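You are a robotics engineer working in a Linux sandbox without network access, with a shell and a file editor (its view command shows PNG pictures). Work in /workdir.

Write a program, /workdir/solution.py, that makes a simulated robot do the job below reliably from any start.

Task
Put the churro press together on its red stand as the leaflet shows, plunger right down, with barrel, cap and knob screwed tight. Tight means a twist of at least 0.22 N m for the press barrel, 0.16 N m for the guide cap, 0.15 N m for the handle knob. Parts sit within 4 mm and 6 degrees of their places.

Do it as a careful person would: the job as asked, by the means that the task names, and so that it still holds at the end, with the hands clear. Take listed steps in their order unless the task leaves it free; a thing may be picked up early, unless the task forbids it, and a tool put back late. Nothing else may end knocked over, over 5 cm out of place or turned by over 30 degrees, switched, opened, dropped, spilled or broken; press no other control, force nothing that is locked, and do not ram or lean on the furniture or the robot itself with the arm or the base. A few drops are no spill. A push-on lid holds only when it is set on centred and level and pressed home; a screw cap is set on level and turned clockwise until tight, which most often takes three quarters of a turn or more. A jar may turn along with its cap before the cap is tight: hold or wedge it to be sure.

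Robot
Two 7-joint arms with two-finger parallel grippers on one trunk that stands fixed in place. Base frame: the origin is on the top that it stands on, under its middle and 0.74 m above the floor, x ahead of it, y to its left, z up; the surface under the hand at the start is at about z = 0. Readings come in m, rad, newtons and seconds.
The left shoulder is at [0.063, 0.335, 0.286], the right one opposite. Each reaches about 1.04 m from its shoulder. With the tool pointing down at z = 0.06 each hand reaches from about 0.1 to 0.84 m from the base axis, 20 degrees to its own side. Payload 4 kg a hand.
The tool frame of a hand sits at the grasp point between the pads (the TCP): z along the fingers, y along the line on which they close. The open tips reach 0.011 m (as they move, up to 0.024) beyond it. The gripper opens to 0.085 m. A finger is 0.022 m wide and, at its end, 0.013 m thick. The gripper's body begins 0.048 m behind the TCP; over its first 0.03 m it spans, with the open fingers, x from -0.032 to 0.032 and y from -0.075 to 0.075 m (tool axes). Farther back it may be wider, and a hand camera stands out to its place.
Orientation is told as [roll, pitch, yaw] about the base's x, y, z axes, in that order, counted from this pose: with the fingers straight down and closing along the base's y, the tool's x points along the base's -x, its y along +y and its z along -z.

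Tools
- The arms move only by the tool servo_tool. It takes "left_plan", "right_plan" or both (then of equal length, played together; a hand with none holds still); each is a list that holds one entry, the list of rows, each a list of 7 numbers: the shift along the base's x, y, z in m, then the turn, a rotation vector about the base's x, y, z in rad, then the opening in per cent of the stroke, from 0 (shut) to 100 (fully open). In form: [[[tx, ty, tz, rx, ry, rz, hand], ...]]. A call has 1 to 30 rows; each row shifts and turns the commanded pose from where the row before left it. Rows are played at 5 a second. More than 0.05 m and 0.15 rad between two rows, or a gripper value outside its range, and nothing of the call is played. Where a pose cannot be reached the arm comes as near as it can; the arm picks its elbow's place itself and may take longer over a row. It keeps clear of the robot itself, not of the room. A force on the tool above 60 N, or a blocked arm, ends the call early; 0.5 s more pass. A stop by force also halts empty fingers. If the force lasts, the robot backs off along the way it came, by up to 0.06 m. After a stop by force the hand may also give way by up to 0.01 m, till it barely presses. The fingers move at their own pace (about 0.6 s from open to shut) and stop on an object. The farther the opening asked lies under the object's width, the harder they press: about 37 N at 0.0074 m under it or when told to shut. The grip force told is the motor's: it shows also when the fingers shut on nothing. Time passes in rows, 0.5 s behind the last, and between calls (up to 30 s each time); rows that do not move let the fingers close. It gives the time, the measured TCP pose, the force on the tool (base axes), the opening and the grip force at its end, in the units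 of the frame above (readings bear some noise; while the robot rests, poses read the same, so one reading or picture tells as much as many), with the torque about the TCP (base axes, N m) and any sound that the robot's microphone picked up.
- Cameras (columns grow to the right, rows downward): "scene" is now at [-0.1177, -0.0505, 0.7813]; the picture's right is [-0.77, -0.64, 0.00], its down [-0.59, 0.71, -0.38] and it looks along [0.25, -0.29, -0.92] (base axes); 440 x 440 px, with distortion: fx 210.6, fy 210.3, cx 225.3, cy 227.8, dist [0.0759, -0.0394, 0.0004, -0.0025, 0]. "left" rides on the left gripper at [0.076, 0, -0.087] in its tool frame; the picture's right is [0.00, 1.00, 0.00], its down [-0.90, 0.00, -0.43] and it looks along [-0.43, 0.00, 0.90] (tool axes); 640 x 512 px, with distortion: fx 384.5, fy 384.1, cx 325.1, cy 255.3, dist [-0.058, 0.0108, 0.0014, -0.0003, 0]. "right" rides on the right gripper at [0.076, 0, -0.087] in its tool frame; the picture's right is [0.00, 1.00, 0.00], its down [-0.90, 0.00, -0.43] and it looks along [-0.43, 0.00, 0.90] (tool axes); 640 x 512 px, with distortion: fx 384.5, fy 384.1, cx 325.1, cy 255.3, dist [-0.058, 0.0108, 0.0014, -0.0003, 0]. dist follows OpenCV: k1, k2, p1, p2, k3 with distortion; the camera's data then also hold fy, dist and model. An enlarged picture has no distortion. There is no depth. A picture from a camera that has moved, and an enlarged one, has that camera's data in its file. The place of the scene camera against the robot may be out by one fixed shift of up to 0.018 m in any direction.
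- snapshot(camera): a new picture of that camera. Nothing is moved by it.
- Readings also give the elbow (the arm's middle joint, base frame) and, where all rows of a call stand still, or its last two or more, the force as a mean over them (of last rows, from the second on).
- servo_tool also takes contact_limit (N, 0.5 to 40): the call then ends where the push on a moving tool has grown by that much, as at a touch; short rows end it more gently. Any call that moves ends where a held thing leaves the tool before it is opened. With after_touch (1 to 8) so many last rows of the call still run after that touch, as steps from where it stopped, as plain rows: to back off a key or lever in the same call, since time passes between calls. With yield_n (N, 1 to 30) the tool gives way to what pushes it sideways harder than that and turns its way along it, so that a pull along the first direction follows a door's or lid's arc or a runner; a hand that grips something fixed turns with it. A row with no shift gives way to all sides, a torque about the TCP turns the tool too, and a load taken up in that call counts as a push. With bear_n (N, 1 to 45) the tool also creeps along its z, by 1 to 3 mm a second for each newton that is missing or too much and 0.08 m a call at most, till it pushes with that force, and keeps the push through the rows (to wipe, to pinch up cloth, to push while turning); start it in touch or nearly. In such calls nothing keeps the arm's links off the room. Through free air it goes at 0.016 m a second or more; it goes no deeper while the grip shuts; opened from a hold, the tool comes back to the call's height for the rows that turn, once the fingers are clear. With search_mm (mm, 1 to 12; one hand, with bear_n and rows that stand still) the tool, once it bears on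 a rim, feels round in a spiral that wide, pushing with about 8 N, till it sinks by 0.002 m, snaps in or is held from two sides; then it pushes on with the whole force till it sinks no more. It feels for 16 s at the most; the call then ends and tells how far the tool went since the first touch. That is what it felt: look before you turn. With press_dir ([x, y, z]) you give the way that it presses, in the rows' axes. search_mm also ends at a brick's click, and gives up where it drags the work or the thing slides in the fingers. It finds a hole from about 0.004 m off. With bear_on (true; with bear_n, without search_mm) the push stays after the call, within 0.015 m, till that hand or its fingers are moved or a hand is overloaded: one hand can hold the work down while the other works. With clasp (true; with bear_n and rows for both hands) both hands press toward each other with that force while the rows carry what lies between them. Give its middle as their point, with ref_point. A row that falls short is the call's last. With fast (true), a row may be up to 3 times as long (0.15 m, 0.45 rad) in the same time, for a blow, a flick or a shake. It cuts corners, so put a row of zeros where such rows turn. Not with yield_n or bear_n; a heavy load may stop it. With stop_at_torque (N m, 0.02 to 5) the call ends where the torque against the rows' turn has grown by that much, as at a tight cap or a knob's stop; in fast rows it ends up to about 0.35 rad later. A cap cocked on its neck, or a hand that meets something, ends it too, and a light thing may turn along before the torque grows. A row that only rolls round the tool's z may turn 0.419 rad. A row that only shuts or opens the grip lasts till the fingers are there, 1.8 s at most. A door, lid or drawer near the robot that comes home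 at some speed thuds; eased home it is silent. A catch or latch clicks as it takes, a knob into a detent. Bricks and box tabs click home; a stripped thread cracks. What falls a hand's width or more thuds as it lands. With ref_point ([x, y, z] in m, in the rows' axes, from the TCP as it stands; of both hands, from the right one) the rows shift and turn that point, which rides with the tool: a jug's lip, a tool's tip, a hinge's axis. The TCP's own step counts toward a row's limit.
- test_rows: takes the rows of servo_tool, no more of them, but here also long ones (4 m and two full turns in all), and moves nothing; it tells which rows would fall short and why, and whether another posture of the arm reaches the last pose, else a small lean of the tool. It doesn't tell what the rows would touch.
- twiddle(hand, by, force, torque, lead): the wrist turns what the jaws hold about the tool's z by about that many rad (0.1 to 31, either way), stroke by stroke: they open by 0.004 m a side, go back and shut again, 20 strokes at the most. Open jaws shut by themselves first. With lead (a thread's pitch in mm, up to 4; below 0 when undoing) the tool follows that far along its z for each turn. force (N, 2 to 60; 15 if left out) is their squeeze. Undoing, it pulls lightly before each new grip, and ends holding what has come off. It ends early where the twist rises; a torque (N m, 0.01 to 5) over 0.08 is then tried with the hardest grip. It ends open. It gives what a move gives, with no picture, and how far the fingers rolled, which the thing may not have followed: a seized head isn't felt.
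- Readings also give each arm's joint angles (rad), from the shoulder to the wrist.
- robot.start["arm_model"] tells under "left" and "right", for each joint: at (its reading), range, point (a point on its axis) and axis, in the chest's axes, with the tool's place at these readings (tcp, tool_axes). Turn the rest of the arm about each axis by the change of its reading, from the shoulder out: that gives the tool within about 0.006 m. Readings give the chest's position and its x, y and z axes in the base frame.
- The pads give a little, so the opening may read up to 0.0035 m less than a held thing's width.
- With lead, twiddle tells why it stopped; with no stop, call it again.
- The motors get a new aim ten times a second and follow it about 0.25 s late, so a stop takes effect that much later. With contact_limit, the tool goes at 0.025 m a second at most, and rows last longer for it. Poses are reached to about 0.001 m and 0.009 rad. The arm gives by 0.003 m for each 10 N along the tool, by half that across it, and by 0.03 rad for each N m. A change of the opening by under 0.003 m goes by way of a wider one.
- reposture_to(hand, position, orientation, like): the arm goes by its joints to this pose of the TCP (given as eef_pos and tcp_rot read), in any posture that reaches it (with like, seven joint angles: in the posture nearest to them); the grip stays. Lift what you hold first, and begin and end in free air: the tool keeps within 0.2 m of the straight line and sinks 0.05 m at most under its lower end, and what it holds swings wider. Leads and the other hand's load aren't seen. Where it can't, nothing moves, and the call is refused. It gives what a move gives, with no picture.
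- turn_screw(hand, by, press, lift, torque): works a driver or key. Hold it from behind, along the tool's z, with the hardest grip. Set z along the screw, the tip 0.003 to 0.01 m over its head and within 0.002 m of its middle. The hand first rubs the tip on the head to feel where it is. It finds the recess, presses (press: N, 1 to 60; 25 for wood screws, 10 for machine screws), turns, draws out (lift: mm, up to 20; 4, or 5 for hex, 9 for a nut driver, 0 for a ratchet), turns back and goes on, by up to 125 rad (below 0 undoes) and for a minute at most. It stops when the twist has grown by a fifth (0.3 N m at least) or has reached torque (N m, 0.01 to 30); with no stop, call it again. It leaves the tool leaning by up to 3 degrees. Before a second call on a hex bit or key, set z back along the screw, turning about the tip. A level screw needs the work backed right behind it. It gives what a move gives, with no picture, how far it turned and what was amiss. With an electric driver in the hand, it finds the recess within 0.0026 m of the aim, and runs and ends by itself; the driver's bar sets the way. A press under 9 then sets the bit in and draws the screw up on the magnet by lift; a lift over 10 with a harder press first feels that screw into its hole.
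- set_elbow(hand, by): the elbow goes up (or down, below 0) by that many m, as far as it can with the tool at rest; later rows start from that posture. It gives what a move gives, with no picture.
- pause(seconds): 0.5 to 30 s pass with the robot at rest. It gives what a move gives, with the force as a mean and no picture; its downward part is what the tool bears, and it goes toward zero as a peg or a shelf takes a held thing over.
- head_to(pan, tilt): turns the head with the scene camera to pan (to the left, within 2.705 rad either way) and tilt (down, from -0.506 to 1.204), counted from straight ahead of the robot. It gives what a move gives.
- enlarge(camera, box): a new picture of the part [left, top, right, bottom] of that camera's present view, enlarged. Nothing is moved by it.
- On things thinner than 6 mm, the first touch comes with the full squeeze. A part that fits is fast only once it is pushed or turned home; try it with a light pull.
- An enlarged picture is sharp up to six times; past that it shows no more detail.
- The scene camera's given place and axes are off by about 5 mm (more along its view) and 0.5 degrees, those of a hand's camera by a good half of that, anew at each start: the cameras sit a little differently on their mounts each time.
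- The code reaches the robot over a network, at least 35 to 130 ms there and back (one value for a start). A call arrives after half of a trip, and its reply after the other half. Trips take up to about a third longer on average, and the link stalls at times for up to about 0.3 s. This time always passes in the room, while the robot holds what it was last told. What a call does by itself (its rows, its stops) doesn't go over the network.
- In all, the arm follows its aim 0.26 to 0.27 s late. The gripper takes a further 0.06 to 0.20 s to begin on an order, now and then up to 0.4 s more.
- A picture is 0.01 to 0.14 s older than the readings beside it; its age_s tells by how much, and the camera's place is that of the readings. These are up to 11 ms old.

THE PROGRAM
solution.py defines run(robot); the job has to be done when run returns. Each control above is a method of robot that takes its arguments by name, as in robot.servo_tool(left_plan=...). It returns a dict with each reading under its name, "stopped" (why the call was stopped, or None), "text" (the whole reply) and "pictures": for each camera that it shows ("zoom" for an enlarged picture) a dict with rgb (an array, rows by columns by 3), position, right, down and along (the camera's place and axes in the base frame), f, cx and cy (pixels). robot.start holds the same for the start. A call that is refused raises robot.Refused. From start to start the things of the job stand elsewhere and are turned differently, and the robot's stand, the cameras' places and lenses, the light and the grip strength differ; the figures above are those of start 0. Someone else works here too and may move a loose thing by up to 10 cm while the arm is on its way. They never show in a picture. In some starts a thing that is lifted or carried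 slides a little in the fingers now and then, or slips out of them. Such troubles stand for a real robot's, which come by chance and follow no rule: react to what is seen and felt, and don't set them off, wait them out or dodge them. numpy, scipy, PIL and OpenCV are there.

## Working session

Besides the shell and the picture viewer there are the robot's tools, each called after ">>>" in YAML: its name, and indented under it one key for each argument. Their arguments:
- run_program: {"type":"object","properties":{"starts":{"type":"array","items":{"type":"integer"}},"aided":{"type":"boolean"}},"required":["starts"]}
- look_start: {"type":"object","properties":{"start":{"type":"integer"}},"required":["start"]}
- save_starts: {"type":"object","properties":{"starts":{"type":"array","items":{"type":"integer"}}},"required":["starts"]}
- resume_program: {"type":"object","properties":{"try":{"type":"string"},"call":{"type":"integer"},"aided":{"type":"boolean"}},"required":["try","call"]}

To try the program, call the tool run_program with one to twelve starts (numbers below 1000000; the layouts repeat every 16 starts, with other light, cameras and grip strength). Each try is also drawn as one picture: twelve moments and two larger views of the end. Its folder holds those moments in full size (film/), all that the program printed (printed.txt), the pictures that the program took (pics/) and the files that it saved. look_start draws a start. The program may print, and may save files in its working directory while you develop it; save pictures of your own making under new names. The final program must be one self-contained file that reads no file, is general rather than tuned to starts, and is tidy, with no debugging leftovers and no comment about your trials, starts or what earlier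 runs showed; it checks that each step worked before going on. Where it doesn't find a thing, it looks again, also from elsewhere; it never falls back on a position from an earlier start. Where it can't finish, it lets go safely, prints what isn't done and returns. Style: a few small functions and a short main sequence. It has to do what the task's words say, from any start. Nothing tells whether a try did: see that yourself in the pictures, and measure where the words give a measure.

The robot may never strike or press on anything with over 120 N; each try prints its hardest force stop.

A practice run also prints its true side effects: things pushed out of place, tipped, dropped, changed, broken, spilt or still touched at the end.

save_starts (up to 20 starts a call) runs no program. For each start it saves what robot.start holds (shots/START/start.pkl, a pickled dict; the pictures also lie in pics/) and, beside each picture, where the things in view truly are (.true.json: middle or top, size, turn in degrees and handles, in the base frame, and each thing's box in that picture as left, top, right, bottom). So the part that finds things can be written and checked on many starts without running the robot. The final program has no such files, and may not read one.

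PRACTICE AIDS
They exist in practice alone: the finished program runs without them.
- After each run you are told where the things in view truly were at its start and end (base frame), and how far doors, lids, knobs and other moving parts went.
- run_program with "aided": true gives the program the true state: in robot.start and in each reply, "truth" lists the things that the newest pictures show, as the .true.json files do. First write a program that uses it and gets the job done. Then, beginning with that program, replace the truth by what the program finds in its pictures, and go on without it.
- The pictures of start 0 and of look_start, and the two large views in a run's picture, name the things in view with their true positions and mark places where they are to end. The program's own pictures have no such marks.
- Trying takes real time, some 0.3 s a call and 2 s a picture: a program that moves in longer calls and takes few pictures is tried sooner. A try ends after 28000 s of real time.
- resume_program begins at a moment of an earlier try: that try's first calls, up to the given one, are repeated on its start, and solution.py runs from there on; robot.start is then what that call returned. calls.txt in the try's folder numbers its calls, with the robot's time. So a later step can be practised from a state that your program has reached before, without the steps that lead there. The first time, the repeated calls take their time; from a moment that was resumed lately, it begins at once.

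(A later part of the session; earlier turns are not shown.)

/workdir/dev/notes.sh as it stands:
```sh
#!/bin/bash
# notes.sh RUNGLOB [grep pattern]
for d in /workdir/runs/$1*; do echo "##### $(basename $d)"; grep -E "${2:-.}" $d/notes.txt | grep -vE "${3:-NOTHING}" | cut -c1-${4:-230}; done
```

>>> run_program:
  starts: [124,125,126,127,128,129,130,131,132,133,134,135]
  aided: false

```text
start 124: the program ran to its end; ended at 1007 s after 504 calls; force stops 0; side effects: none; picture: runs/026_start124/film.png
truly, at the start (base frame, m): star nozzle middle [0.149, -0.723, 0.025], turned 166.0 degrees; plunger middle [0.008, -0.508, 0.083], turned 168.0 degrees; cross handle middle [0.331, -0.574, 0.01], turned -103.0 degrees; press barrel middle [0.026, -0.653, 0.058], turned -148.0 degrees; guide cap middle [0.266, -0.357, 0.015], turned 43.0 degrees; pineapple mould middle [0.238, -0.079, 0.053], turned 90.0 degrees; hibiscus mould middle [0.238, -0.027, 0.053], turned 90.0 degrees; mamey mould middle [0.238, -0.131, 0.053], turned 90.0 degrees; lime mould middle [0.238, -0.183, 0.053], turned 90.0 degrees; nozzle rest middle [0.248, -0.69, 0.017], turned 90.0 degrees; mamey mould middle [0.158, -0.079, 0.053], turned 90.0 degrees; lime mould middle [0.158, -0.027, 0.053], turned 90.0 degrees; hibiscus mould middle [0.158, -0.131, 0.053], turned 90.0 degrees; mould holder middle [0.198, -0.105, 0.016], turned 90.0 degrees; pineapple mould middle [0.158, -0.183, 0.053], turned 90.0 degrees
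truly, at the end (base frame, m): cross handle middle [0.157, -0.55, 0.253], turned -90.0 degrees; press barrel middle [0.158, -0.55, 0.148], turned 48.0 degrees; guide cap middle [0.158, -0.55, 0.212], turned 164.0 degrees; handle knob middle [0.157, -0.55, 0.277], turned -79.0 degrees; lime mould middle [0.238, -0.183, 0.053], turned 90.0 degrees; mamey mould middle [0.238, -0.131, 0.053], turned 90.0 degrees; pineapple mould middle [0.158, -0.183, 0.053], turned 90.0 degrees; hibiscus mould middle [0.158, -0.131, 0.053], turned 90.0 degrees; pineapple mould middle [0.238, -0.079, 0.053], turned 90.0 degrees; mould holder middle [0.198, -0.105, 0.016], turned 90.0 degrees; mamey mould middle [0.158, -0.079, 0.053], turned 90.0 degrees; nozzle rest middle [0.248, -0.69, 0.017], turned 90.0 degrees; hibiscus mould middle [0.238, -0.027, 0.053], turned 90.0 degrees; lime mould middle [0.158, -0.027, 0.053], turned 90.0 degrees; leaflet middle [-0.2, -0.527, 0.133], turned 98.0 degrees
nozzle: the hand touched something on its way down to the nozzle
barrel: a move was stopped: stopped in row 6 (right hand): the held th

start 125: the program ran to its end; ended at 847 s after 407 calls; force stops 0; side effects: none; picture: runs/026_start125/film.png
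truly, at the start (base frame, m): star nozzle middle [0.247, -0.804, 0.025], turned -58.0 degrees; plunger middle [0.046, -0.426, 0.083], turned -45.0 degrees; cross handle middle [0.262, -0.301, 0.01], turned 56.0 degrees; press barrel middle [0.045, -0.668, 0.058], turned 68.0 degrees; guide cap middle [0.284, -0.578, 0.015], turned 99.0 degrees; handle knob middle [0.229, -0.412, 0.015], turned 58.0 degrees; leaflet middle [-0.138, -0.531, 0.133], turned 100.0 degrees; pineapple mould middle [0.238, -0.079, 0.053], turned 90.0 degrees; hibiscus mould middle [0.238, -0.027, 0.053], turned 90.0 degrees; mamey mould middle [0.238, -0.131, 0.053], turned 90.0 degrees; nozzle rest middle [0.248, -0.69, 0.017], turned 90.0 degrees; lime mould middle [0.238, -0.183, 0.053], turned 90.0 degrees; mamey mould middle [0.158, -0.079, 0.053], turned 90.0 degrees; lime mould middle [0.158, -0.027, 0.053], turned 90.0 degrees; hibiscus mould middle [0.158, -0.131, 0.053], turned 90.0 degrees; pineapple mould middle [0.158, -0.183, 0.053], turned 90.0 degrees
truly, at the end (base frame, m): cross handle middle [0.157, -0.55, 0.253], turned -91.0 degrees; press barrel middle [0.158, -0.55, 0.147], turned -67.0 degrees; guide cap middle [0.158, -0.55, 0.212], turned -97.0 degrees; handle knob middle [0.158, -0.55, 0.277], turned -179.0 degrees; lime mould middle [0.238, -0.183, 0.053], turned 90.0 degrees; mamey mould middle [0.238, -0.131, 0.053], turned 90.0 degrees; pineapple mould middle [0.158, -0.183, 0.053], turned 90.0 degrees; hibiscus mould middle [0.158, -0.131, 0.053], turned 90.0 degrees; pineapple mould middle [0.238, -0.079, 0.053], turned 90.0 degrees; nozzle rest middle [0.248, -0.69, 0.017], turned 90.0 degrees; mamey mould middle [0.158, -0.079, 0.053], turned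 90.0 degrees; mould holder middle [0.198, -0.105, 0.016], turned 90.0 degrees; hibiscus mould middle [0.238, -0.027, 0.053], turned 90.0 degrees; leaflet middle [-0.138, -0.531, 0.133], turned 100.0 degrees; lime mould middle [0.158, -0.027, 0.053], turned 90.0 degrees

start 126: the program ran to its end; ended at 988 s after 469 calls; force stops 0; side effects: none; picture: runs/026_start126/film.png
truly, at the start (base frame, m): star nozzle middle [0.069, -0.229, 0.025], turned 107.0 degrees; plunger middle [0.083, -0.099, 0.083], turned 18.0 degrees; cross handle middle [0.354, -0.312, 0.01], turned 106.0 degrees; guide cap middle [0.305, -0.178, 0.015], turned -85.0 degrees; handle knob middle [0.218, -0.144, 0.015], turned -166.0 degrees; nozzle rest middle [0.298, -0.44, 0.017], turned 90.0 degrees; lime mould middle [0.288, 0.067, 0.053], turned 90.0 degrees; mamey mould middle [0.288, 0.119, 0.053], turned 90.0 degrees; pineapple mould middle [0.288, 0.171, 0.053], turned 90.0 degrees; pineapple mould middle [0.208, 0.067, 0.053], turned 90.0 degrees; hopper middle [0.293, -0.74, 0.048], turned 90.0 degrees; hibiscus mould middle [0.208, 0.119, 0.053], turned 90.0 degrees
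truly, at the end (base frame, m): plunger middle [0.207, -0.3, 0.189], turned 172.0 degrees; cross handle middle [0.207, -0.3, 0.253], turned 88.0 degrees; press barrel middle [0.208, -0.3, 0.148], turned 13.0 degrees; guide cap middle [0.208, -0.3, 0.212], turned 75.0 degrees; handle knob middle [0.207, -0.3, 0.277], turned -63.0 degrees; lime mould middle [0.288, 0.067, 0.053], turned 90.0 degrees; mamey mould middle [0.288, 0.119, 0.053], turned 90.0 degrees; pineapple mould middle [0.208, 0.067, 0.053], turned 90.0 degrees; hibiscus mould middle [0.208, 0.119, 0.053], turned 90.0 degrees; pineapple mould middle [0.288, 0.171, 0.053], turned 90.0 degrees; nozzle rest middle [0.298, -0.44, 0.017], turned 90.0 degrees; mamey mould middle [0.208, 0.171, 0.053], turned 90.0 degrees; mould holder middle [0.248, 0.145, 0.016], turned 90.0 degrees; hibiscus mould middle [0.288, 0.223, 0.053], turned 90.0 degrees; lime mould middle [0.208, 0.223, 0.053], turned 90.0 degrees
barrel: a move was stopped: stopped in row 6 (right hand): the held th

start 127: the program ran to its end; ended at 1086 s after 509 calls; force stops 0; side effects: none; picture: runs/026_start127/film.png
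truly, at the start (base frame, m): star nozzle middle [0.316, -0.53, 0.025], turned -118.0 degrees; plunger middle [0.066, -0.13, 0.083], turned -135.0 degrees; cross handle middle [0.296, -0.085, 0.01], turned -7.0 degrees; press barrel middle [0.2, -0.458, 0.058], turned -110.0 degrees; guide cap middle [0.335, -0.16, 0.015], turned -1.0 degrees; handle knob middle [0.259, -0.147, 0.015], turned -38.0 degrees; hopper middle [0.293, -0.74, 0.048], turned 90.0 degrees; nozzle rest middle [0.298, -0.44, 0.017], turned 90.0 degrees; lime mould middle [0.288, 0.067, 0.053], turned 90.0 degrees; mamey mould middle [0.288, 0.119, 0.053], turned 90.0 degrees; pineapple mould middle [0.208, 0.067, 0.053], turned 90.0 degrees; pineapple mould middle [0.288, 0.171, 0.053], turned 90.0 degrees; hibiscus mould middle [0.208, 0.119, 0.053], turned 90.0 degrees
truly, at the end (base frame, m): plunger middle [0.207, -0.3, 0.189], turned 83.0 degrees; cross handle middle [0.207, -0.3, 0.253], turned -91.0 degrees; press barrel middle [0.208, -0.3, 0.147], turned 110.0 degrees; guide cap middle [0.208, -0.3, 0.212], turned 155.0 degrees; handle knob middle [0.207, -0.3, 0.277], turned 89.0 degrees; lime mould middle [0.288, 0.067, 0.053], turned 90.0 degrees; mamey mould middle [0.288, 0.119, 0.053], turned 90.0 degrees; pineapple mould middle [0.208, 0.067, 0.053], turned 90.0 degrees; hibiscus mould middle [0.208, 0.119, 0.053], turned 90.0 degrees; pineapple mould middle [0.288, 0.171, 0.053], turned 90.0 degrees; nozzle rest middle [0.298, -0.44, 0.017], turned 90.0 degrees; mamey mould middle [0.208, 0.171, 0.053], turned 90.0 degrees; mould holder middle [0.248, 0.145, 0.016], turned 90.0 degrees; hibiscus mould middle [0.288, 0.223, 0.053], turned 90.0 degrees; lime mould middle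 [0.208, 0.223, 0.053], turned 90.0 degrees; leaflet middle [-0.154, -0.368, 0.133], turned 89.0 degrees
plunger: a move was stopped: stopped in row 6 (right hand): the held t
plunger: a move was stopped: stopped in row 10 (right hand): the held

start 128: the program ran to its end; ended at 1017 s after 486 calls; force stops 1, the hardest at 62 N; side effects: none; picture: runs/026_start128/film.png
truly, at the start (base frame, m): star nozzle middle [0.187, -0.552, 0.025], turned -80.0 degrees; plunger middle [0.173, -0.093, 0.083], turned -79.0 degrees; cross handle middle [0.322, -0.342, 0.01], turned 139.0 degrees; guide cap middle [0.303, -0.164, 0.015], turned 110.0 degrees; handle knob middle [0.209, -0.016, 0.015], turned -11.0 degrees; hopper middle [0.293, -0.74, 0.048], turned 90.0 degrees; lime mould middle [0.288, 0.067, 0.053], turned 90.0 degrees; mamey mould middle [0.288, 0.119, 0.053], turned 90.0 degrees; pineapple mould middle [0.288, 0.171, 0.053], turned 90.0 degrees; pineapple mould middle [0.208, 0.067, 0.053], turned 90.0 degrees; hibiscus mould middle [0.288, 0.223, 0.053], turned 90.0 degrees; nozzle rest middle [0.298, -0.44, 0.017], turned 90.0 degrees; hibiscus mould middle [0.208, 0.119, 0.053], turned 90.0 degrees
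truly, at the end (base frame, m): plunger middle [0.208, -0.3, 0.189], turned 83.0 degrees; cross handle middle [0.208, -0.3, 0.253], turned 89.0 degrees; press barrel middle [0.208, -0.3, 0.147], turned -33.0 degrees; guide cap middle [0.208, -0.3, 0.212], turned -88.0 degrees; handle knob middle [0.208, -0.3, 0.277], turned -129.0 degrees; lime mould middle [0.288, 0.067, 0.053], turned 90.0 degrees; mamey mould middle [0.288, 0.119, 0.053], turned 90.0 degrees; pineapple mould middle [0.208, 0.067, 0.053], turned 90.0 degrees; hibiscus mould middle [0.208, 0.119, 0.053], turned 90.0 degrees; pineapple mould middle [0.288, 0.171, 0.053], turned 90.0 degrees; mamey mould middle [0.208, 0.171, 0.053], turned 90.0 degrees; mould holder middle [0.248, 0.145, 0.016], turned 90.0 degrees; nozzle rest middle [0.298, -0.44, 0.017], turned 90.0 degrees; hibiscus mould middle [0.288, 0.223, 0.053], turned 90.0 degrees; lime mould middle [0.208, 0.223, 0.053], turned 90.0 degrees; leaflet middle [-0.153, -0.354, 0.133], turned 95.0 degrees
nozzle: the fingers are 0 mm apart, so the nozzle is not held properly
plunger: a move was stopped: stopped in row 8 (right hand): the force

start 129: the program ran to its end; ended at 2579 s after 1133 calls; force stops 0; side effects: churro knob on the floor; picture: runs/026_start129/film.png
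truly, at the start (base frame, m): star nozzle middle [0.046, -0.711, 0.025], turned -167.0 degrees; plunger middle [0.01, -0.474, 0.083], turned -127.0 degrees; cross handle middle [0.202, -0.346, 0.01], turned 149.0 degrees; press barrel middle [0.15, -0.719, 0.058], turned -167.0 degrees; guide cap middle [0.316, -0.351, 0.015], turned 2.0 degrees; handle knob middle [0.285, -0.539, 0.015], turned 19.0 degrees; pineapple mould middle [0.238, -0.079, 0.053], turned 90.0 degrees; hibiscus mould middle [0.238, -0.027, 0.053], turned 90.0 degrees; mamey mould middle [0.238, -0.131, 0.053], turned 90.0 degrees; lime mould middle [0.238, -0.183, 0.053], turned 90.0 degrees; nozzle rest middle [0.248, -0.69, 0.017], turned 90.0 degrees; mamey mould middle [0.158, -0.079, 0.053], turned 90.0 degrees; lime mould middle [0.158, -0.027, 0.053], turned 90.0 degrees; hibiscus mould middle [0.158, -0.131, 0.053], turned 90.0 degrees
truly, at the end (base frame, m): plunger middle [0.158, -0.55, 0.189], turned -130.0 degrees; cross handle middle [0.158, -0.55, 0.254], turned 145.0 degrees; press barrel middle [0.158, -0.55, 0.147], turned 9.0 degrees; guide cap middle [0.158, -0.55, 0.212], turned 133.0 degrees; handle knob middle [1.263, 0.452, -0.725], turned -115.0 degrees; nozzle rest middle [0.248, -0.69, 0.017], turned 90.0 degrees
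plunger: the right hand does not reach [ 0.163 -0.562  0.36 ]
cap: the fingers are 0 mm apart, so the cap is not held properly
handle: a move was stopped: stopped in row 6 (right hand): the held th
knob: a move was stopped: stopped in row 9 (right hand): the held thin
knob: the knob is nowhere to be seen
knob: the knob is nowhere to be seen
knob: the knob is nowhere to be seen
knob: the knob is nowhere to be seen
knob: the knob is nowhere to be seen
knob: the knob is nowhere to be seen
knob: the knob is nowhere to be seen
not done: knob (the knob could not be put in)

start 130: the program ran to its end; ended at 856 s after 401 calls; force stops 0; side effects: none; picture: runs/026_start130/film.png
truly, at the start (base frame, m): star nozzle middle [0.248, -0.553, 0.025], turned -5.0 degrees; plunger middle [0.17, -0.119, 0.083], turned -136.0 degrees; cross handle middle [0.339, -0.274, 0.01], turned -59.0 degrees; press barrel middle [0.166, -0.493, 0.058], turned 116.0 degrees; guide cap middle [0.295, -0.128, 0.015], turned 80.0 degrees; handle knob middle [0.055, -0.149, 0.015], turned 161.0 degrees; lime mould middle [0.288, 0.067, 0.053], turned 90.0 degrees; hopper middle [0.293, -0.74, 0.048], turned 90.0 degrees; nozzle rest middle [0.298, -0.44, 0.017], turned 90.0 degrees; mamey mould middle [0.288, 0.119, 0.053], turned 90.0 degrees; pineapple mould middle [0.208, 0.067, 0.053], turned 90.0 degrees; pineapple mould middle [0.288, 0.171, 0.053], turned 90.0 degrees; hibiscus mould middle [0.208, 0.119, 0.053], turned 90.0 degrees; mould holder middle [0.248, 0.145, 0.016], turned 90.0 degrees; hibiscus mould middle [0.288, 0.223, 0.053], turned 90.0 degrees; mamey mould middle [0.208, 0.171, 0.053], turned 90.0 degrees
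truly, at the end (base frame, m): plunger middle [0.207, -0.3, 0.189], turned 81.0 degrees; cross handle middle [0.207, -0.3, 0.253], turned -93.0 degrees; press barrel middle [0.208, -0.3, 0.147], turned -10.0 degrees; guide cap middle [0.208, -0.3, 0.212], turned -120.0 degrees; handle knob middle [0.207, -0.3, 0.277], turned -80.0 degrees; lime mould middle [0.288, 0.067, 0.053], turned 90.0 degrees; mamey mould middle [0.288, 0.119, 0.053], turned 90.0 degrees; pineapple mould middle [0.208, 0.067, 0.053], turned 90.0 degrees; hibiscus mould middle [0.208, 0.119, 0.053], turned 90.0 degrees; pineapple mould middle [0.288, 0.171, 0.053], turned 90.0 degrees; nozzle rest middle [0.298, -0.44, 0.017], turned 90.0 degrees; mamey mould middle [0.208, 0.171, 0.053], turned 90.0 degrees; mould holder middle [0.248, 0.145, 0.016], turned 90.0 degrees; hibiscus mould middle [0.288, 0.223, 0.053], turned 90.0 degrees; lime mould middle [0.208, 0.223, 0.053], turned 90.0 degrees; leaflet middle [-0.131, -0.365, 0.133], turned 89.0 degrees

start 131: the program ran to its end; ended at 1044 s after 512 calls; force stops 0; side effects: none; picture: runs/026_start131/film.png
truly, at the start (base frame, m): star nozzle middle [0.221, -0.768, 0.025], turned -19.0 degrees; plunger middle [0.023, -0.462, 0.083], turned 166.0 degrees; cross handle middle [0.283, -0.436, 0.01], turned -61.0 degrees; press barrel middle [0.015, -0.642, 0.058], turned 72.0 degrees; guide cap middle [0.156, -0.329, 0.015], turned -11.0 degrees; handle knob middle [0.187, -0.436, 0.015], turned -46.0 degrees; leaflet middle [-0.168, -0.565, 0.133], turned 95.0 degrees; hibiscus mould middle [0.238, -0.027, 0.053], turned 90.0 degrees; pineapple mould middle [0.238, -0.079, 0.053], turned 90.0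 degrees; nozzle rest middle [0.248, -0.69, 0.017], turned 90.0 degrees; mamey mould middle [0.238, -0.131, 0.053], turned 90.0 degrees; lime mould middle [0.238, -0.183, 0.053], turned 90.0 degrees; lime mould middle [0.158, -0.027, 0.053], turned 90.0 degrees; mamey mould middle [0.158, -0.079, 0.053], turned 90.0 degrees
truly, at the end (base frame, m): cross handle middle [0.157, -0.55, 0.253], turned -91.0 degrees; press barrel middle [0.158, -0.55, 0.147], turned -130.0 degrees; guide cap middle [0.158, -0.55, 0.212], turned 106.0 degrees; handle knob middle [0.157, -0.55, 0.277], turned 6.0 degrees; lime mould middle [0.238, -0.183, 0.053], turned 90.0 degrees; mamey mould middle [0.238, -0.131, 0.053], turned 90.0 degrees; pineapple mould middle [0.158, -0.183, 0.053], turned 90.0 degrees; hibiscus mould middle [0.158, -0.131, 0.053], turned 90.0 degrees; pineapple mould middle [0.238, -0.079, 0.053], turned 90.0 degrees; nozzle rest middle [0.248, -0.69, 0.017], turned 90.0 degrees; mamey mould middle [0.158, -0.079, 0.053], turned 90.0 degrees; mould holder middle [0.198, -0.105, 0.016], turned 90.0 degrees; hibiscus mould middle [0.238, -0.027, 0.053], turned 90.0 degrees; lime mould middle [0.158, -0.027, 0.053], turned 90.0 degrees; leaflet middle [-0.168, -0.565, 0.133], turned 95.0 degrees
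barrel: a move was stopped: stopped in row 6 (right hand): the held th
handle: a move was stopped: stopped in row 12 (right hand): the held t

start 132: the program ran to its end; ended at 905 s after 420 calls; force stops 0; side effects: none; picture: runs/026_start132/film.png
truly, at the start (base frame, m): star nozzle middle [0.139, -0.703, 0.025], turned -50.0 degrees; plunger middle [0.024, -0.439, 0.083], turned -18.0 degrees; cross handle middle [0.285, -0.548, 0.01], turned -91.0 degrees; press barrel middle [0.036, -0.735, 0.058], turned 175.0 degrees; guide cap middle [0.234, -0.375, 0.015], turned 93.0 degrees; handle knob middle [0.108, -0.408, 0.015], turned 144.0 degrees; nozzle rest middle [0.248, -0.69, 0.017], turned 90.0 degrees; hibiscus mould middle [0.238, -0.027, 0.053], turned 90.0 degrees; pineapple mould middle [0.238, -0.079, 0.053], turned 90.0 degrees; leaflet middle [-0.182, -0.487, 0.133], turned 100.0 degrees; mamey mould middle [0.238, -0.131, 0.053], turned 90.0 degrees; lime mould middle [0.238, -0.183, 0.053], turned 90.0 degrees; lime mould middle [0.158, -0.027, 0.053], turned 90.0 degrees
truly, at the end (base frame, m): cross handle middle [0.157, -0.55, 0.253], turned -91.0 degrees; press barrel middle [0.158, -0.55, 0.147], turned 10.0 degrees; guide cap middle [0.158, -0.55, 0.212], turned -123.0 degrees; handle knob middle [0.157, -0.55, 0.277], turned -92.0 degrees; lime mould middle [0.238, -0.183, 0.053], turned 90.0 degrees; mamey mould middle [0.238, -0.131, 0.053], turned 90.0 degrees; pineapple mould middle [0.158, -0.183, 0.053], turned 90.0 degrees; hibiscus mould middle [0.158, -0.131, 0.053], turned 90.0 degrees; pineapple mould middle [0.238, -0.079, 0.053], turned 90.0 degrees; nozzle rest middle [0.248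, -0.69, 0.017], turned 90.0 degrees; mamey mould middle [0.158, -0.079, 0.053], turned 90.0 degrees; mould holder middle [0.198, -0.105, 0.016], turned 90.0 degrees; hibiscus mould middle [0.238, -0.027, 0.053], turned 90.0 degrees; lime mould middle [0.158, -0.027, 0.053], turned 90.0 degrees; leaflet middle [-0.182, -0.487, 0.133], turned 100.0 degrees
cap: the hand touched something on its way down to the cap

start 133: the program ran to its end; ended at 920 s after 438 calls; force stops 0; side effects: none; picture: runs/026_start133/film.png
truly, at the start (base frame, m): star nozzle middle [0.223, -0.779, 0.025], turned 51.0 degrees; plunger middle [-0.015, -0.563, 0.083], turned -65.0 degrees; cross handle middle [0.266, -0.446, 0.01], turned -108.0 degrees; press barrel middle [0.0, -0.719, 0.058], turned -93.0 degrees; guide cap middle [0.274, -0.298, 0.015], turned -58.0 degrees; handle knob middle [0.137, -0.434, 0.015], turned 54.0 degrees; nozzle rest middle [0.248, -0.69, 0.017], turned 90.0 degrees; hopper middle [0.243, -0.99, 0.048], turned 90.0 degrees; pineapple mould middle [0.238, -0.079, 0.053], turned 90.0 degrees; hibiscus mould middle [0.238, -0.027, 0.053], turned 90.0 degrees; leaflet middle [-0.206, -0.601, 0.133], turned 93.0 degrees; mamey mould middle [0.238, -0.131, 0.053], turned 90.0 degrees; lime mould middle [0.238, -0.183, 0.053], turned 90.0 degrees
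truly, at the end (base frame, m): cross handle middle [0.157, -0.55, 0.253], turned 89.0 degrees; press barrel middle [0.158, -0.55, 0.148], turned 115.0 degrees; guide cap middle [0.158, -0.55, 0.212], turned 49.0 degrees; handle knob middle [0.158, -0.55, 0.277], turned 155.0 degrees; lime mould middle [0.238, -0.183, 0.053], turned 90.0 degrees; mamey mould middle [0.238, -0.131, 0.053], turned 90.0 degrees; pineapple mould middle [0.158, -0.183, 0.053], turned 90.0 degrees; hibiscus mould middle [0.158, -0.131, 0.053], turned 90.0 degrees; pineapple mould middle [0.238, -0.079, 0.053], turned 90.0 degrees; nozzle rest middle [0.248, -0.69, 0.017], turned 90.0 degrees; mamey mould middle [0.158, -0.079, 0.053], turned 90.0 degrees; mould holder middle [0.198, -0.105, 0.016], turned 90.0 degrees; hibiscus mould middle [0.238, -0.027, 0.053], turned 90.0 degrees; lime mould middle [0.158, -0.027, 0.053], turned 90.0 degrees; leaflet middle [-0.206, -0.601, 0.133], turned 93.0 degrees

start 134: the program ran to its end; ended at 915 s after 454 calls; force stops 0; side effects: none; picture: runs/026_start134/film.png
truly, at the start (base frame, m): star nozzle middle [0.281, -0.48, 0.026], turned -32.0 degrees; plunger middle [0.078, -0.151, 0.083], turned 73.0 degrees; cross handle middle [0.354, -0.405, 0.01], turned -85.0 degrees; press barrel middle [0.176, -0.425, 0.058], turned -162.0 degrees; guide cap middle [0.321, -0.199, 0.015], turned 157.0 degrees; handle knob middle [0.223, -0.16, 0.015], turned 178.0 degrees; nozzle rest middle [0.279, -0.427, 0.017], turned 107.0 degrees; lime mould middle [0.288, 0.067, 0.053], turned 90.0 degrees; mamey mould middle [0.288, 0.119, 0.053], turned 90.0 degrees; pineapple mould middle [0.208, 0.067, 0.053], turned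 90.0 degrees; pineapple mould middle [0.288, 0.171, 0.053], turned 90.0 degrees; hopper middle [0.293, -0.74, 0.048], turned 90.0 degrees; hibiscus mould middle [0.208, 0.119, 0.053], turned 90.0 degrees
truly, at the end (base frame, m): plunger middle [0.208, -0.3, 0.189], turned -98.0 degrees; cross handle middle [0.208, -0.3, 0.253], turned -92.0 degrees; press barrel middle [0.208, -0.3, 0.147], turned 57.0 degrees; guide cap middle [0.208, -0.3, 0.212], turned -27.0 degrees; handle knob middle [0.208, -0.3, 0.277], turned -74.0 degrees; lime mould middle [0.288, 0.067, 0.053], turned 90.0 degrees; mamey mould middle [0.288, 0.119, 0.053], turned 90.0 degrees; pineapple mould middle [0.208, 0.067, 0.053], turned 90.0 degrees; hibiscus mould middle [0.208, 0.119, 0.053], turned 90.0 degrees; pineapple mould middle [0.288, 0.171, 0.053], turned 90.0 degrees; nozzle rest middle [0.279, -0.427, 0.017], turned 107.0 degrees; mamey mould middle [0.208, 0.171, 0.053], turned 90.0 degrees; mould holder middle [0.248, 0.145, 0.016], turned 90.0 degrees; hibiscus mould middle [0.288, 0.223, 0.053], turned 90.0 degrees; lime mould middle [0.208, 0.223, 0.053], turned 90.0 degrees; leaflet middle [-0.162, -0.37, 0.133], turned 89.0 degrees
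cap: the fingers are 0 mm apart, so the cap is not held properly

start 135: the program ran to its end; ended at 963 s after 459 calls; force stops 0; side effects: none; picture: runs/026_start135/film.png
truly, at the start (base frame, m): star nozzle middle [0.179, -0.159, 0.025], turned 98.0 degrees; plunger middle [0.064, -0.225, 0.083], turned -61.0 degrees; cross handle middle [0.313, -0.235, 0.01], turned 79.0 degrees; press barrel middle [0.182, -0.391, 0.058], turned 90.0 degrees; guide cap middle [0.3, -0.107, 0.015], turned 140.0 degrees; handle knob middle [0.091, -0.149, 0.015], turned -157.0 degrees; nozzle rest middle [0.298, -0.39, 0.017], turned 90.0 degrees; hopper middle [0.293, -0.69, 0.048], turned 90.0 degrees; lime mould middle [0.288, 0.117, 0.053], turned 90.0 degrees; mamey mould middle [0.288, 0.169, 0.053], turned 90.0 degrees
truly, at the end (base frame, m): plunger middle [0.208, -0.25, 0.189], turned 82.0 degrees; cross handle middle [0.208, -0.25, 0.253], turned -92.0 degrees; press barrel middle [0.208, -0.25, 0.148], turned -45.0 degrees; guide cap middle [0.208, -0.25, 0.212], turned -53.0 degrees; handle knob middle [0.208, -0.25, 0.277], turned -57.0 degrees; lime mould middle [0.288, 0.117, 0.053], turned 90.0 degrees; mamey mould middle [0.288, 0.169, 0.053], turned 90.0 degrees; pineapple mould middle [0.208, 0.117, 0.053], turned 90.0 degrees; hibiscus mould middle [0.208, 0.169, 0.053], turned 90.0 degrees; pineapple mould middle [0.288, 0.221, 0.053], turned 90.0 degrees; nozzle rest middle [0.298, -0.39, 0.017], turned 90.0 degrees; mamey mould middle [0.208, 0.221, 0.053], turned 90.0 degrees; mould holder middle [0.248, 0.195, 0.016], turned 90.0 degrees; hibiscus mould middle [0.288, 0.273, 0.053], turned 90.0 degrees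; lime mould middle [0.208, 0.273, 0.053], turned 90.0 degrees; leaflet middle [-0.131, -0.322, 0.133], turned 94.0 degrees
knob: a move was stopped: stopped in row 9 (right hand): the held thin
```

```bash
cd /workdir; dev/notes.sh 026 'PRINT|search|== turn|no direct|screwed|min elbow|REFUSED' NOTHING 260 | head -150
```

```text
##### 026_start124
  42   88.4 PRINT nozzle: the hand touched something on its way down to the nozzle
  94  153.3 PRINT barrel: a move was stopped: stopped in row 6 (right hand): the held thing left the tool; the commanded pose is now the measured one
 134    0.0 search barrel [  27.4 -652.5    0. ] ax [0. 0.] yaw 0 tilt 0 mid [  27. -652.   57.] None
 203  370.4 screwed barrel 15.8
 319  589.8 screwed cap 15.6
 364  654.1    . servo_tool {'bear_n': 6, 'search_mm': 4}  [ 157.2 -548.4  276.4] F [0.7, -0.5, 0.1] w 0.022  ['the right tool went since the first touch: [-0.0012, 0.0021, 0.0001]', 'stopped in row 3 (right hand): it sank and bears again, or is held from two 
 522  998.8 screwed knob 41.9
 531    0.0 min elbow x -0.1572
##### 026_start125
 139  264.6 screwed barrel 15.8
 247  469.7 screwed cap 15.0
 422  841.1 screwed knob 41.3
 431    0.0 min elbow x -0.1564
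##### 026_start126
  78  143.9 PRINT barrel: a move was stopped: stopped in row 6 (right hand): the held thing left the tool; the commanded pose is now the measured one
 120    0.0 search barrel [ 116. -494.    0.] ax [0. 0.] yaw -0 tilt 0 mid [ 116. -494.   57.] None
 185  370.9 screwed barrel 15.8
 225  429.3    . servo_tool {'bear_n': 6, 'search_mm': 4}  [ 209.2 -304.3  275.9] F [-0.4, 0.1, -2.1] w 0.012  ['the right tool went since the first touch: [-0.0007, -0.0028, -0.067]']
 295  587.5 screwed cap 15.0
 487  979.7 screwed knob 41.7
 496    0.0 min elbow x -0.108
##### 026_start127
 134  265.3 screwed barrel 15.8
 156  290.6 PRINT plunger: a move was stopped: stopped in row 6 (right hand): the held thing left the tool; the commanded pose is now the measured one
 196    0.0 search plunger [  65.7 -128.2    0. ] ax [0. 0.] yaw 0 tilt 0 mid [  66. -128.   83.] None
 212  400.8 PRINT plunger: a move was stopped: stopped in row 10 (right hand): the held thing left the tool; the commanded pose is now the measured one
 254    0.0 search plunger [  88.7 -133.3    0. ] ax [0. 0.] yaw -0 tilt 0 mid [  89. -133.   83.] None
 363  711.0 screwed cap 15.6
 528 1079.4 screwed knob 41.3
 537    0.0 min elbow x -0.1768
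##### 026_start128
  43   87.6 PRINT nozzle: the fingers are 0 mm apart, so the nozzle is not held properly
 139  273.2 screwed barrel 15.8
 168  307.8 PRINT plunger: a move was stopped: stopped in row 8 (right hand): the force on the tool passed its limit at 62 N (the readings are from after the stop); the commanded pose is now the measured one
 216    0.0 search plunger [179.3 -82.5   0. ] ax [0. 0.] yaw -0 tilt 0 mid [179. -82.  83.] None
 321  620.2 screwed cap 15.6
 504 1009.6 screwed knob 41.7
 513    0.0 min elbow x -0.1072
##### 026_start129
 140  277.4 screwed barrel 16.1
 176  344.8    . servo_tool {'bear_n': 6, 'search_mm': 4}  [ 161.5 -556.   269.3] F [-1.0, -0.2, 4.2] w 0.0084  ['the right tool went since the first touch: [0.0005, 0.0002, -0.0002]']
 182  365.8    . servo_tool {'bear_n': 6, 'search_mm': 4}  [ 162.1 -556.6  269.2] F [0.1, -0.5, 4.9] w 0.0084  ['the right tool went since the first touch: [0.0006, -0.0003, 0.0]']
 188  386.5    . servo_tool {'bear_n': 6, 'search_mm': 4}  [ 162.3 -556.7  269.5] F [-0.6, 0.0, 4.7] w 0.0084  ['the right tool went since the first touch: [-0.0004, -0.0001, -0.0001]']
 201  400.1 PRINT plunger: the right hand does not reach [ 0.163 -0.562  0.36 ]
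 244    0.0 search plunger [  -3.1 -456.4    0. ] ax [0. 0.] yaw 0 tilt 0 mid [  -3. -456.   83.] None
 290  561.4 PRINT cap: the fingers are 0 mm apart, so the cap is not held properly
 365  725.1 screwed cap 15.6
 384  750.2 PRINT handle: a move was stopped: stopped in row 6 (right hand): the held thing left the tool; the commanded pose is now the measured one
 426    0.0 search handle [ 200.9 -346.7    0. ] ax [0. 0.] yaw 157 tilt 0 mid [ 201. -347.   10.] None
 486  904.2 PRINT knob: a move was stopped: stopped in row 9 (right hand): the held thing left the tool; the commanded pose is now the measured one
 585    0.0 PRINT knob: the knob is nowhere to be seen
 685    0.0 PRINT knob: the knob is nowhere to be seen
 776    0.0 PRINT knob: the knob is nowhere to be seen
 868    0.0 PRINT knob: the knob is nowhere to be seen
 960    0.0 PRINT knob: the knob is nowhere to be seen
1053    0.0 PRINT knob: the knob is nowhere to be seen
1155    0.0 PRINT knob: the knob is nowhere to be seen
1168    0.0 PRINT not done: knob (the knob could not be put in)
1171 2579.3 min elbow x -0.1479
##### 026_start130
 133  261.2 screwed barrel 15.8
 239  466.8 screwed cap 15.2
 416  847.7 screwed knob 41.7
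 425    0.0 min elbow x -0.1014
##### 026_start131
  86  137.4 PRINT barrel: a move was stopped: stopped in row 6 (right hand): the held thing left the tool; the commanded pose is now the measured one
 125    0.0 search barrel [  13.8 -640.3    0. ] ax [0. 0.] yaw 0 tilt 0 mid [  14. -640.   57.] None
 184  347.5 screwed barrel 15.8
 293  563.1 screwed cap 15.6
 317  593.3 PRINT handle: a move was stopped: stopped in row 12 (right hand): the held thing left the tool; the commanded pose is now the measured one
 358    0.0 search handle [ 266.  -464.6    0. ] ax [0. 0.] yaw 131 tilt 0 mid [ 266. -465.    9.] None
 531 1036.4 screwed knob 41.9
 540    0.0 min elbow x -0.1545
##### 026_start132
 134  271.2 screwed barrel 16.1
 186  347.1 PRINT cap: the hand touched something on its way down to the cap
 252  499.4 screwed cap 15.0
 435  896.2 screwed knob 41.9
 444    0.0 min elbow x -0.1531
##### 026_start133
  62  125.6    . servo_tool {'bear_n': 6, 'search_mm': 4}  [ 159.  -551.4  117.8] F [-0.7, 1.0, 0.6] w 0.0454  ['the right tool went since the first touch: [-0.0004, -0.001, 0.0]']
 154  292.8 screwed barrel 15.8
 269  510.8 screwed cap 15.6
 455  912.2 screwed knob 41.9
 464    0.0 min elbow x -0.1591
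##### 026_start134
 140  268.0 screwed barrel 15.8
 197  346.2 PRINT cap: the fingers are 0 mm apart, so the cap is not held properly
 278  511.1 screwed cap 15.6
 469  907.0 screwed knob 41.7
 478    0.0 min elbow x -0.1059
##### 026_start135
 131  260.6 screwed barrel 16.0
 243  469.2 screwed cap 15.0
 310  554.1 PRINT knob: a move was stopped: stopped in row 9 (right hand): the held thing left the tool; the commanded pose is now the measured one
 352    0.0 search knob [  91.1 -149.     0. ] ax [0. 0.] yaw 0 tilt 0 mid [  91. -149.   14.] None
 476  954.8 screwed knob 41.7
 485    0.0 min elbow x -0.1044
```

View /workdir/runs/026_start129/film.png

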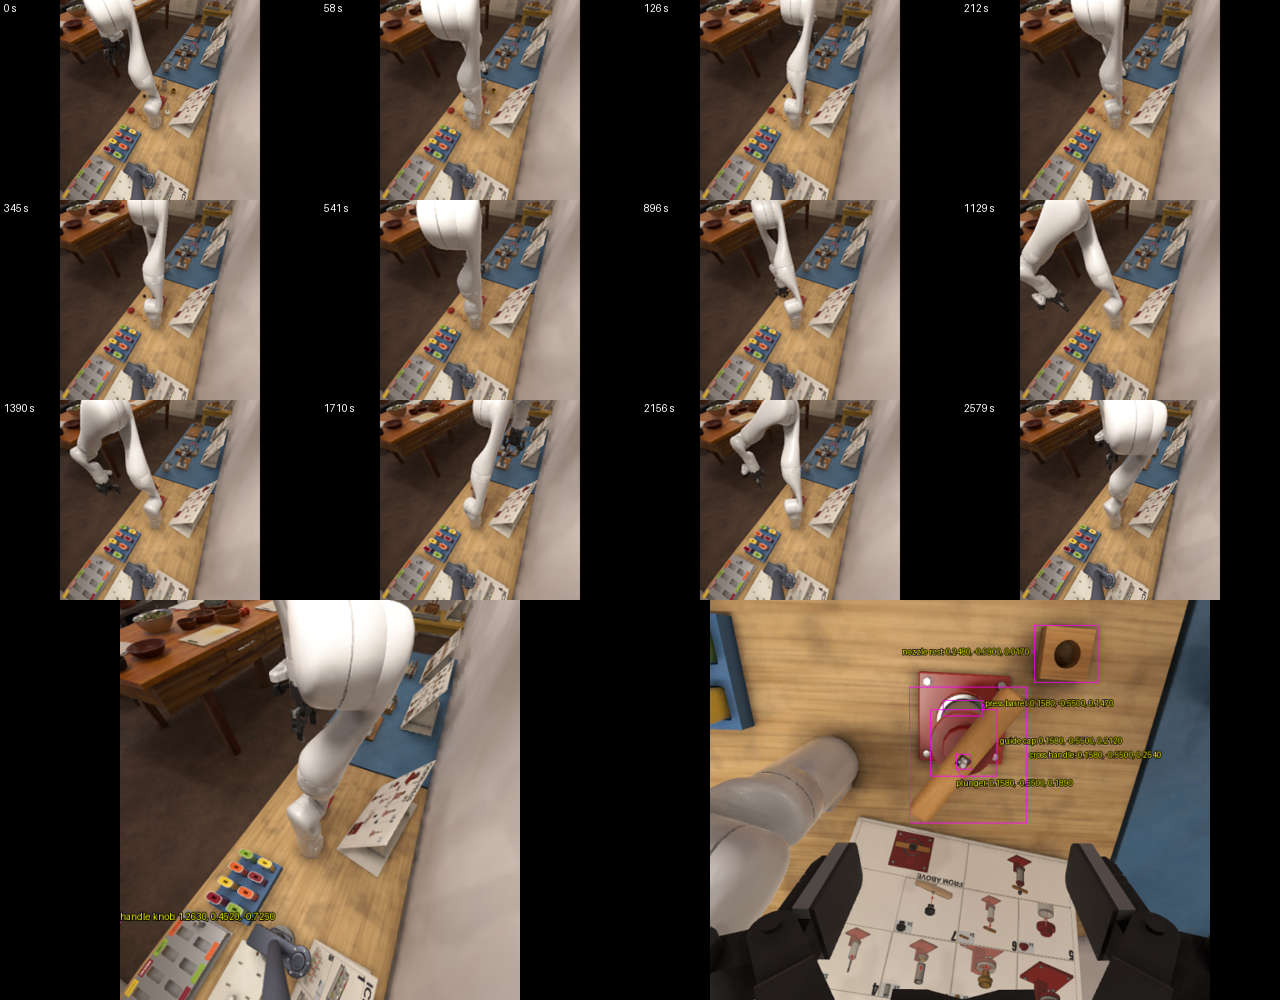

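```bash
cd /workdir; show(){ echo "#### $1"; awk -v a=$2 -v b=$3 '$1>=a && $1<=b' runs/026_start$1/notes.txt | grep -v ' find ' | cut -c1-250; }; show 128 28 62; show 128 145 175; show 129 150 210; show 129 470 490
```

```text
#### 128
  31   56.1 stand [ 207.4 -299.9    0. ] ax [0. 0.] yaw 0 mount [0.2 0.4 2.6] found ['nozzle', 'barrel', 'plunger', 'cap', 'handle', 'knob', 'rest'] cpu 20
  36    0.0 == grasp nozzle [ 186.7 -552.1    0. ] ax [0. 0.] yaw 0 slant 16 lean 16 turn 75 room 26 15
  39    0.0 close nozzle 0.65 [0.66] moved [0.7 0.5] [ 187.3 -551.6    0. ] ax [0. 0.] yaw -0 None
  41   84.9    . servo_tool {'contact_limit': 4}  [ 189.2 -549.9   60.6] F [0.7, -0.1, 0.0] w 0.0632  []
  43   87.6 PRINT nozzle: the fingers are 0 mm apart, so the nozzle is not held properly
  44   89.2    . pause {}  [ 189.4 -551.4   60.5] F [-0.3, 0.5, 0.0] w 0.0  []
  49    0.0 == grasp nozzle [ 269.7 -523.9    0. ] ax [0. 0.] yaw -0 slant 16 lean 16 turn 0 room 15 33
  52    0.0 close nozzle 0.68 [0.69] moved [ 0.5 -0.7] [ 270.2 -524.6    0. ] ax [0. 0.] yaw 0 None
  54  104.0    . servo_tool {'contact_limit': 4}  [ 271.5 -525.4   60.3] F [-0.2, -0.3, -0.2] w 0.064  []
  59  108.4 grabbed nozzle 0.045
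  62    0.0 hold nozzle moved [0.2 0.3 0.3] [-0.1  0.   0. ] sup [[0.65], [0.65]] w 0.045 [ 270.6 -524.5   -0.4] ax [0.  0.1] yaw 0 None
#### 128
 147    0.0 == grasp plunger [171.8 -93.8   0. ] ax [0. 0.] yaw 0 slant 0 lean 0 turn 0 room 50 50
 150    0.0 close plunger 0.62 [0.64] moved [0.2 0.5] [172.  -93.3   0. ] ax [0. 0.] yaw 0 None
 152  290.1    . servo_tool {'contact_limit': 4}  [171.1 -94.  132.9] F [0.6, 0.0, -0.5] w 0.03  []
 156  293.9 grabbed plunger 0.0116
 159    0.0 hold plunger moved [-0.4 -0.6  0.6] [-0.1  0.1  0. ] sup [[0.61], [0.61]] w 0.0116 [171.9 -93.5  -0.6] ax [-0.2 -0. ] yaw 0 None
 167    0.0 hold plunger moved [0.8 0.1 8.6] [ 0.7 13.3 -0.2] sup [[0.16], [0.16]] w 0.0085 [ 234.5 -292.5  227. ] ax [-13.   -3.6] yaw -53 None
 168  307.8    . servo_tool {}  [ 215.1 -297.5  366.9] F [0.0, -1.2, 5.7] w 0.0085  ['stopped in row 8 (right hand): the force on the tool passed its limit at 62 N (the readings are from after the stop)']
 168  307.8 PRINT plunger: a move was stopped: stopped in row 8 (right hand): the force on the tool passed its limit at 62 N (the readings are from after the stop); the commanded pose is now the measured one
 169  309.3    . pause {}  [ 215.1 -297.6  366.9] F [0.5, -1.2, 5.6] w 0.0085  []
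 173  319.0    . servo_tool {'contact_limit': 4}  [175.4 -89.1 163.4] F [0.3, 0.3, -0.1] w 0.0085  ['stopped in row 9 (right hand): TOUCH']
#### 129
 151    0.0 close plunger 0.67 [0.68] moved [ 0.2 -0.6] [  10.7 -473.6    0. ] ax [0. 0.] yaw -0 None
 153  294.9    . servo_tool {'contact_limit': 4}  [  12.3 -475.4  135.2] F [-0.7, 0.0, -0.2] w 0.0299  []
 154  296.3 grabbed plunger 0.0117
 157    0.0 hold plunger moved [-0.8 -0.7  1.2] [0.  0.4 0. ] sup [[0.68], [0.68]] w 0.0117 [  11.1 -472.9   -0.9] ax [-0.3  0.2] yaw -0 None
 164    0.0 hold plunger moved [ 1.8  0.2 11.2] [-0.1  4.1 -0. ] sup [[0.21], [0.13]] w 0.0084 [ 161.  -556.5  218.8] ax [-2.  4.] yaw -17 None
 170  313.0    . pause {}  [ 161.1 -555.8  356.5] F [0.3, -0.6, -0.8] w 0.0084  []
 171  319.6    . servo_tool {'contact_limit': 4}  [ 161.3 -556.4  311.4] F [0.3, -0.1, -1.3] w 0.0084  []
 172  326.2    . servo_tool {'contact_limit': 4}  [ 161.  -556.3  269.6] F [0.7, 0.0, 0.9] w 0.0084  ['stopped in row 30 (right hand): TOUCH']
 175    0.0 hold plunger moved [ 2.1  0.1 -4.1] [-0.2 10.7  0.1] sup [[0.19], [0.1]] w 0.0084 [ 167.8 -571.6  128.1] ax [-3.8  9.4] yaw -17 None
 175    0.0 lower plunger False [ 167.8 -571.6  128.1] ax [-3.8  9.4] yaw -17 off [  9.8 -22.3]
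 176  344.8    . servo_tool {'bear_n': 6, 'search_mm': 4}  [ 161.5 -556.   269.3] F [-1.0, -0.2, 4.2] w 0.0084  ['the right tool went since the first touch: [0.0005, 0.0002, -0.0002]']
 178  347.1    . servo_tool {'contact_limit': 4}  [ 161.5 -556.3  269.4] F [-0.5, -0.3, 0.6] w 0.0084  ['stopped in row 3 (right hand): TOUCH']
 181    0.0 hold plunger moved [-1.  -0.1 -0.4] [0.  0.2 0. ] sup [[0.17], [0.11]] w 0.0084 [ 168.2 -571.6  128.7] ax [-3.9  9.7] yaw -16 None
 181    0.0 lower plunger False [ 168.2 -571.6  128.7] ax [-3.9  9.7] yaw -16 off [ 10.3 -22.3]
 182  365.8    . servo_tool {'bear_n': 6, 'search_mm': 4}  [ 162.1 -556.6  269.2] F [0.1, -0.5, 4.9] w 0.0084  ['the right tool went since the first touch: [0.0006, -0.0003, 0.0]']
 184  367.8    . servo_tool {'contact_limit': 4}  [ 162.6 -556.5  269.4] F [0.6, 0.8, 0.6] w 0.0084  ['stopped in row 3 (right hand): TOUCH']
 187    0.0 hold plunger moved [-0.2  0.1  0.6] [-0.1 -0.1  0. ] sup [[0.19], [0.12]] w 0.0084 [ 168.3 -571.5  128.2] ax [-3.6  9.7] yaw -16 None
 187    0.0 lower plunger False [ 168.3 -571.5  128.2] ax [-3.6  9.7] yaw -16 off [ 10.3 -22.2]
 188  386.5    . servo_tool {'bear_n': 6, 'search_mm': 4}  [ 162.3 -556.7  269.5] F [-0.6, 0.0, 4.7] w 0.0084  ['the right tool went since the first touch: [-0.0004, -0.0001, -0.0001]']
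 190  388.6    . servo_tool {'contact_limit': 4}  [ 163.  -556.8  269.4] F [0.2, 0.5, 0.5] w 0.0084  ['stopped in row 3 (right hand): TOUCH']
 193    0.0 hold plunger moved [-3.6 -0.1 -1. ] [-0.1  1.8  0.1] sup [[0.18], [0.12]] w 0.0084 [ 168.7 -572.5  131. ] ax [-4.3 11.3] yaw -16 None
 193    0.0 lower plunger False [ 168.7 -572.5  131. ] ax [-4.3 11.3] yaw -16 off [ 10.8 -23.3]
 198    0.0 hold plunger moved [ 0.6  0.  10.6] [ 0.1 -7.7 -0. ] sup [[0.21], [0.17]] w 0.0084 [ 149.5 -530.5  221.4] ax [ 3.  -6.8] yaw -17 None
 201  400.1 PRINT plunger: the right hand does not reach [ 0.163 -0.562  0.36 ]
 202  401.7    . pause {}  [ 163.4 -562.8  364.7] F [-0.1, -5.9, 34.6] w 0.0084  []
 207  412.6    . servo_tool {'contact_limit': 4}  [  19.4 -484.6  163.1] F [-0.9, 0.5, 0.0] w 0.0084  ['stopped in row 13 (right hand): TOUCH']
#### 129
 471    0.0 == grasp knob [ 284.8 -537.7    0. ] ax [0. 0.] yaw 0 slant 0 lean 0 turn 0 room 37 49
 474    0.0 close knob 0.56 [0.66] moved [ 0.6 -0.4] [ 285.4 -538.     0. ] ax [0. 0.] yaw 0 None
 476  893.1    . servo_tool {'contact_limit': 4}  [ 284.9 -537.4   32.3] F [-0.1, -0.3, 0.5] w 0.0473  []
 481  898.0 grabbed knob 0.0297
 484    0.0 hold knob moved [-0.1 -0.5  0.2] [ 0.   1.3 -0. ] sup [[0.21], [0.25]] w 0.0297 [ 285.9 -537.8   -0.2] ax [-0.9  0.8] yaw 0 None
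 486  904.2    . servo_tool {}  [ 284.6 -538.9  222.6] F [0.1, -0.5, 0.1] w 0.0001  ['heard: thud, thud, thud, thud', 'stopped in row 9 (right hand): the held thing left the tool']
 486  904.2 PRINT knob: a move was stopped: stopped in row 9 (right hand): the held thing left the tool; the commanded pose is now the measured one
 487  905.8    . pause {}  [ 284.1 -538.7  221.8] F [0.4, -0.5, 0.3] w 0.0001  ['heard: thud']
```

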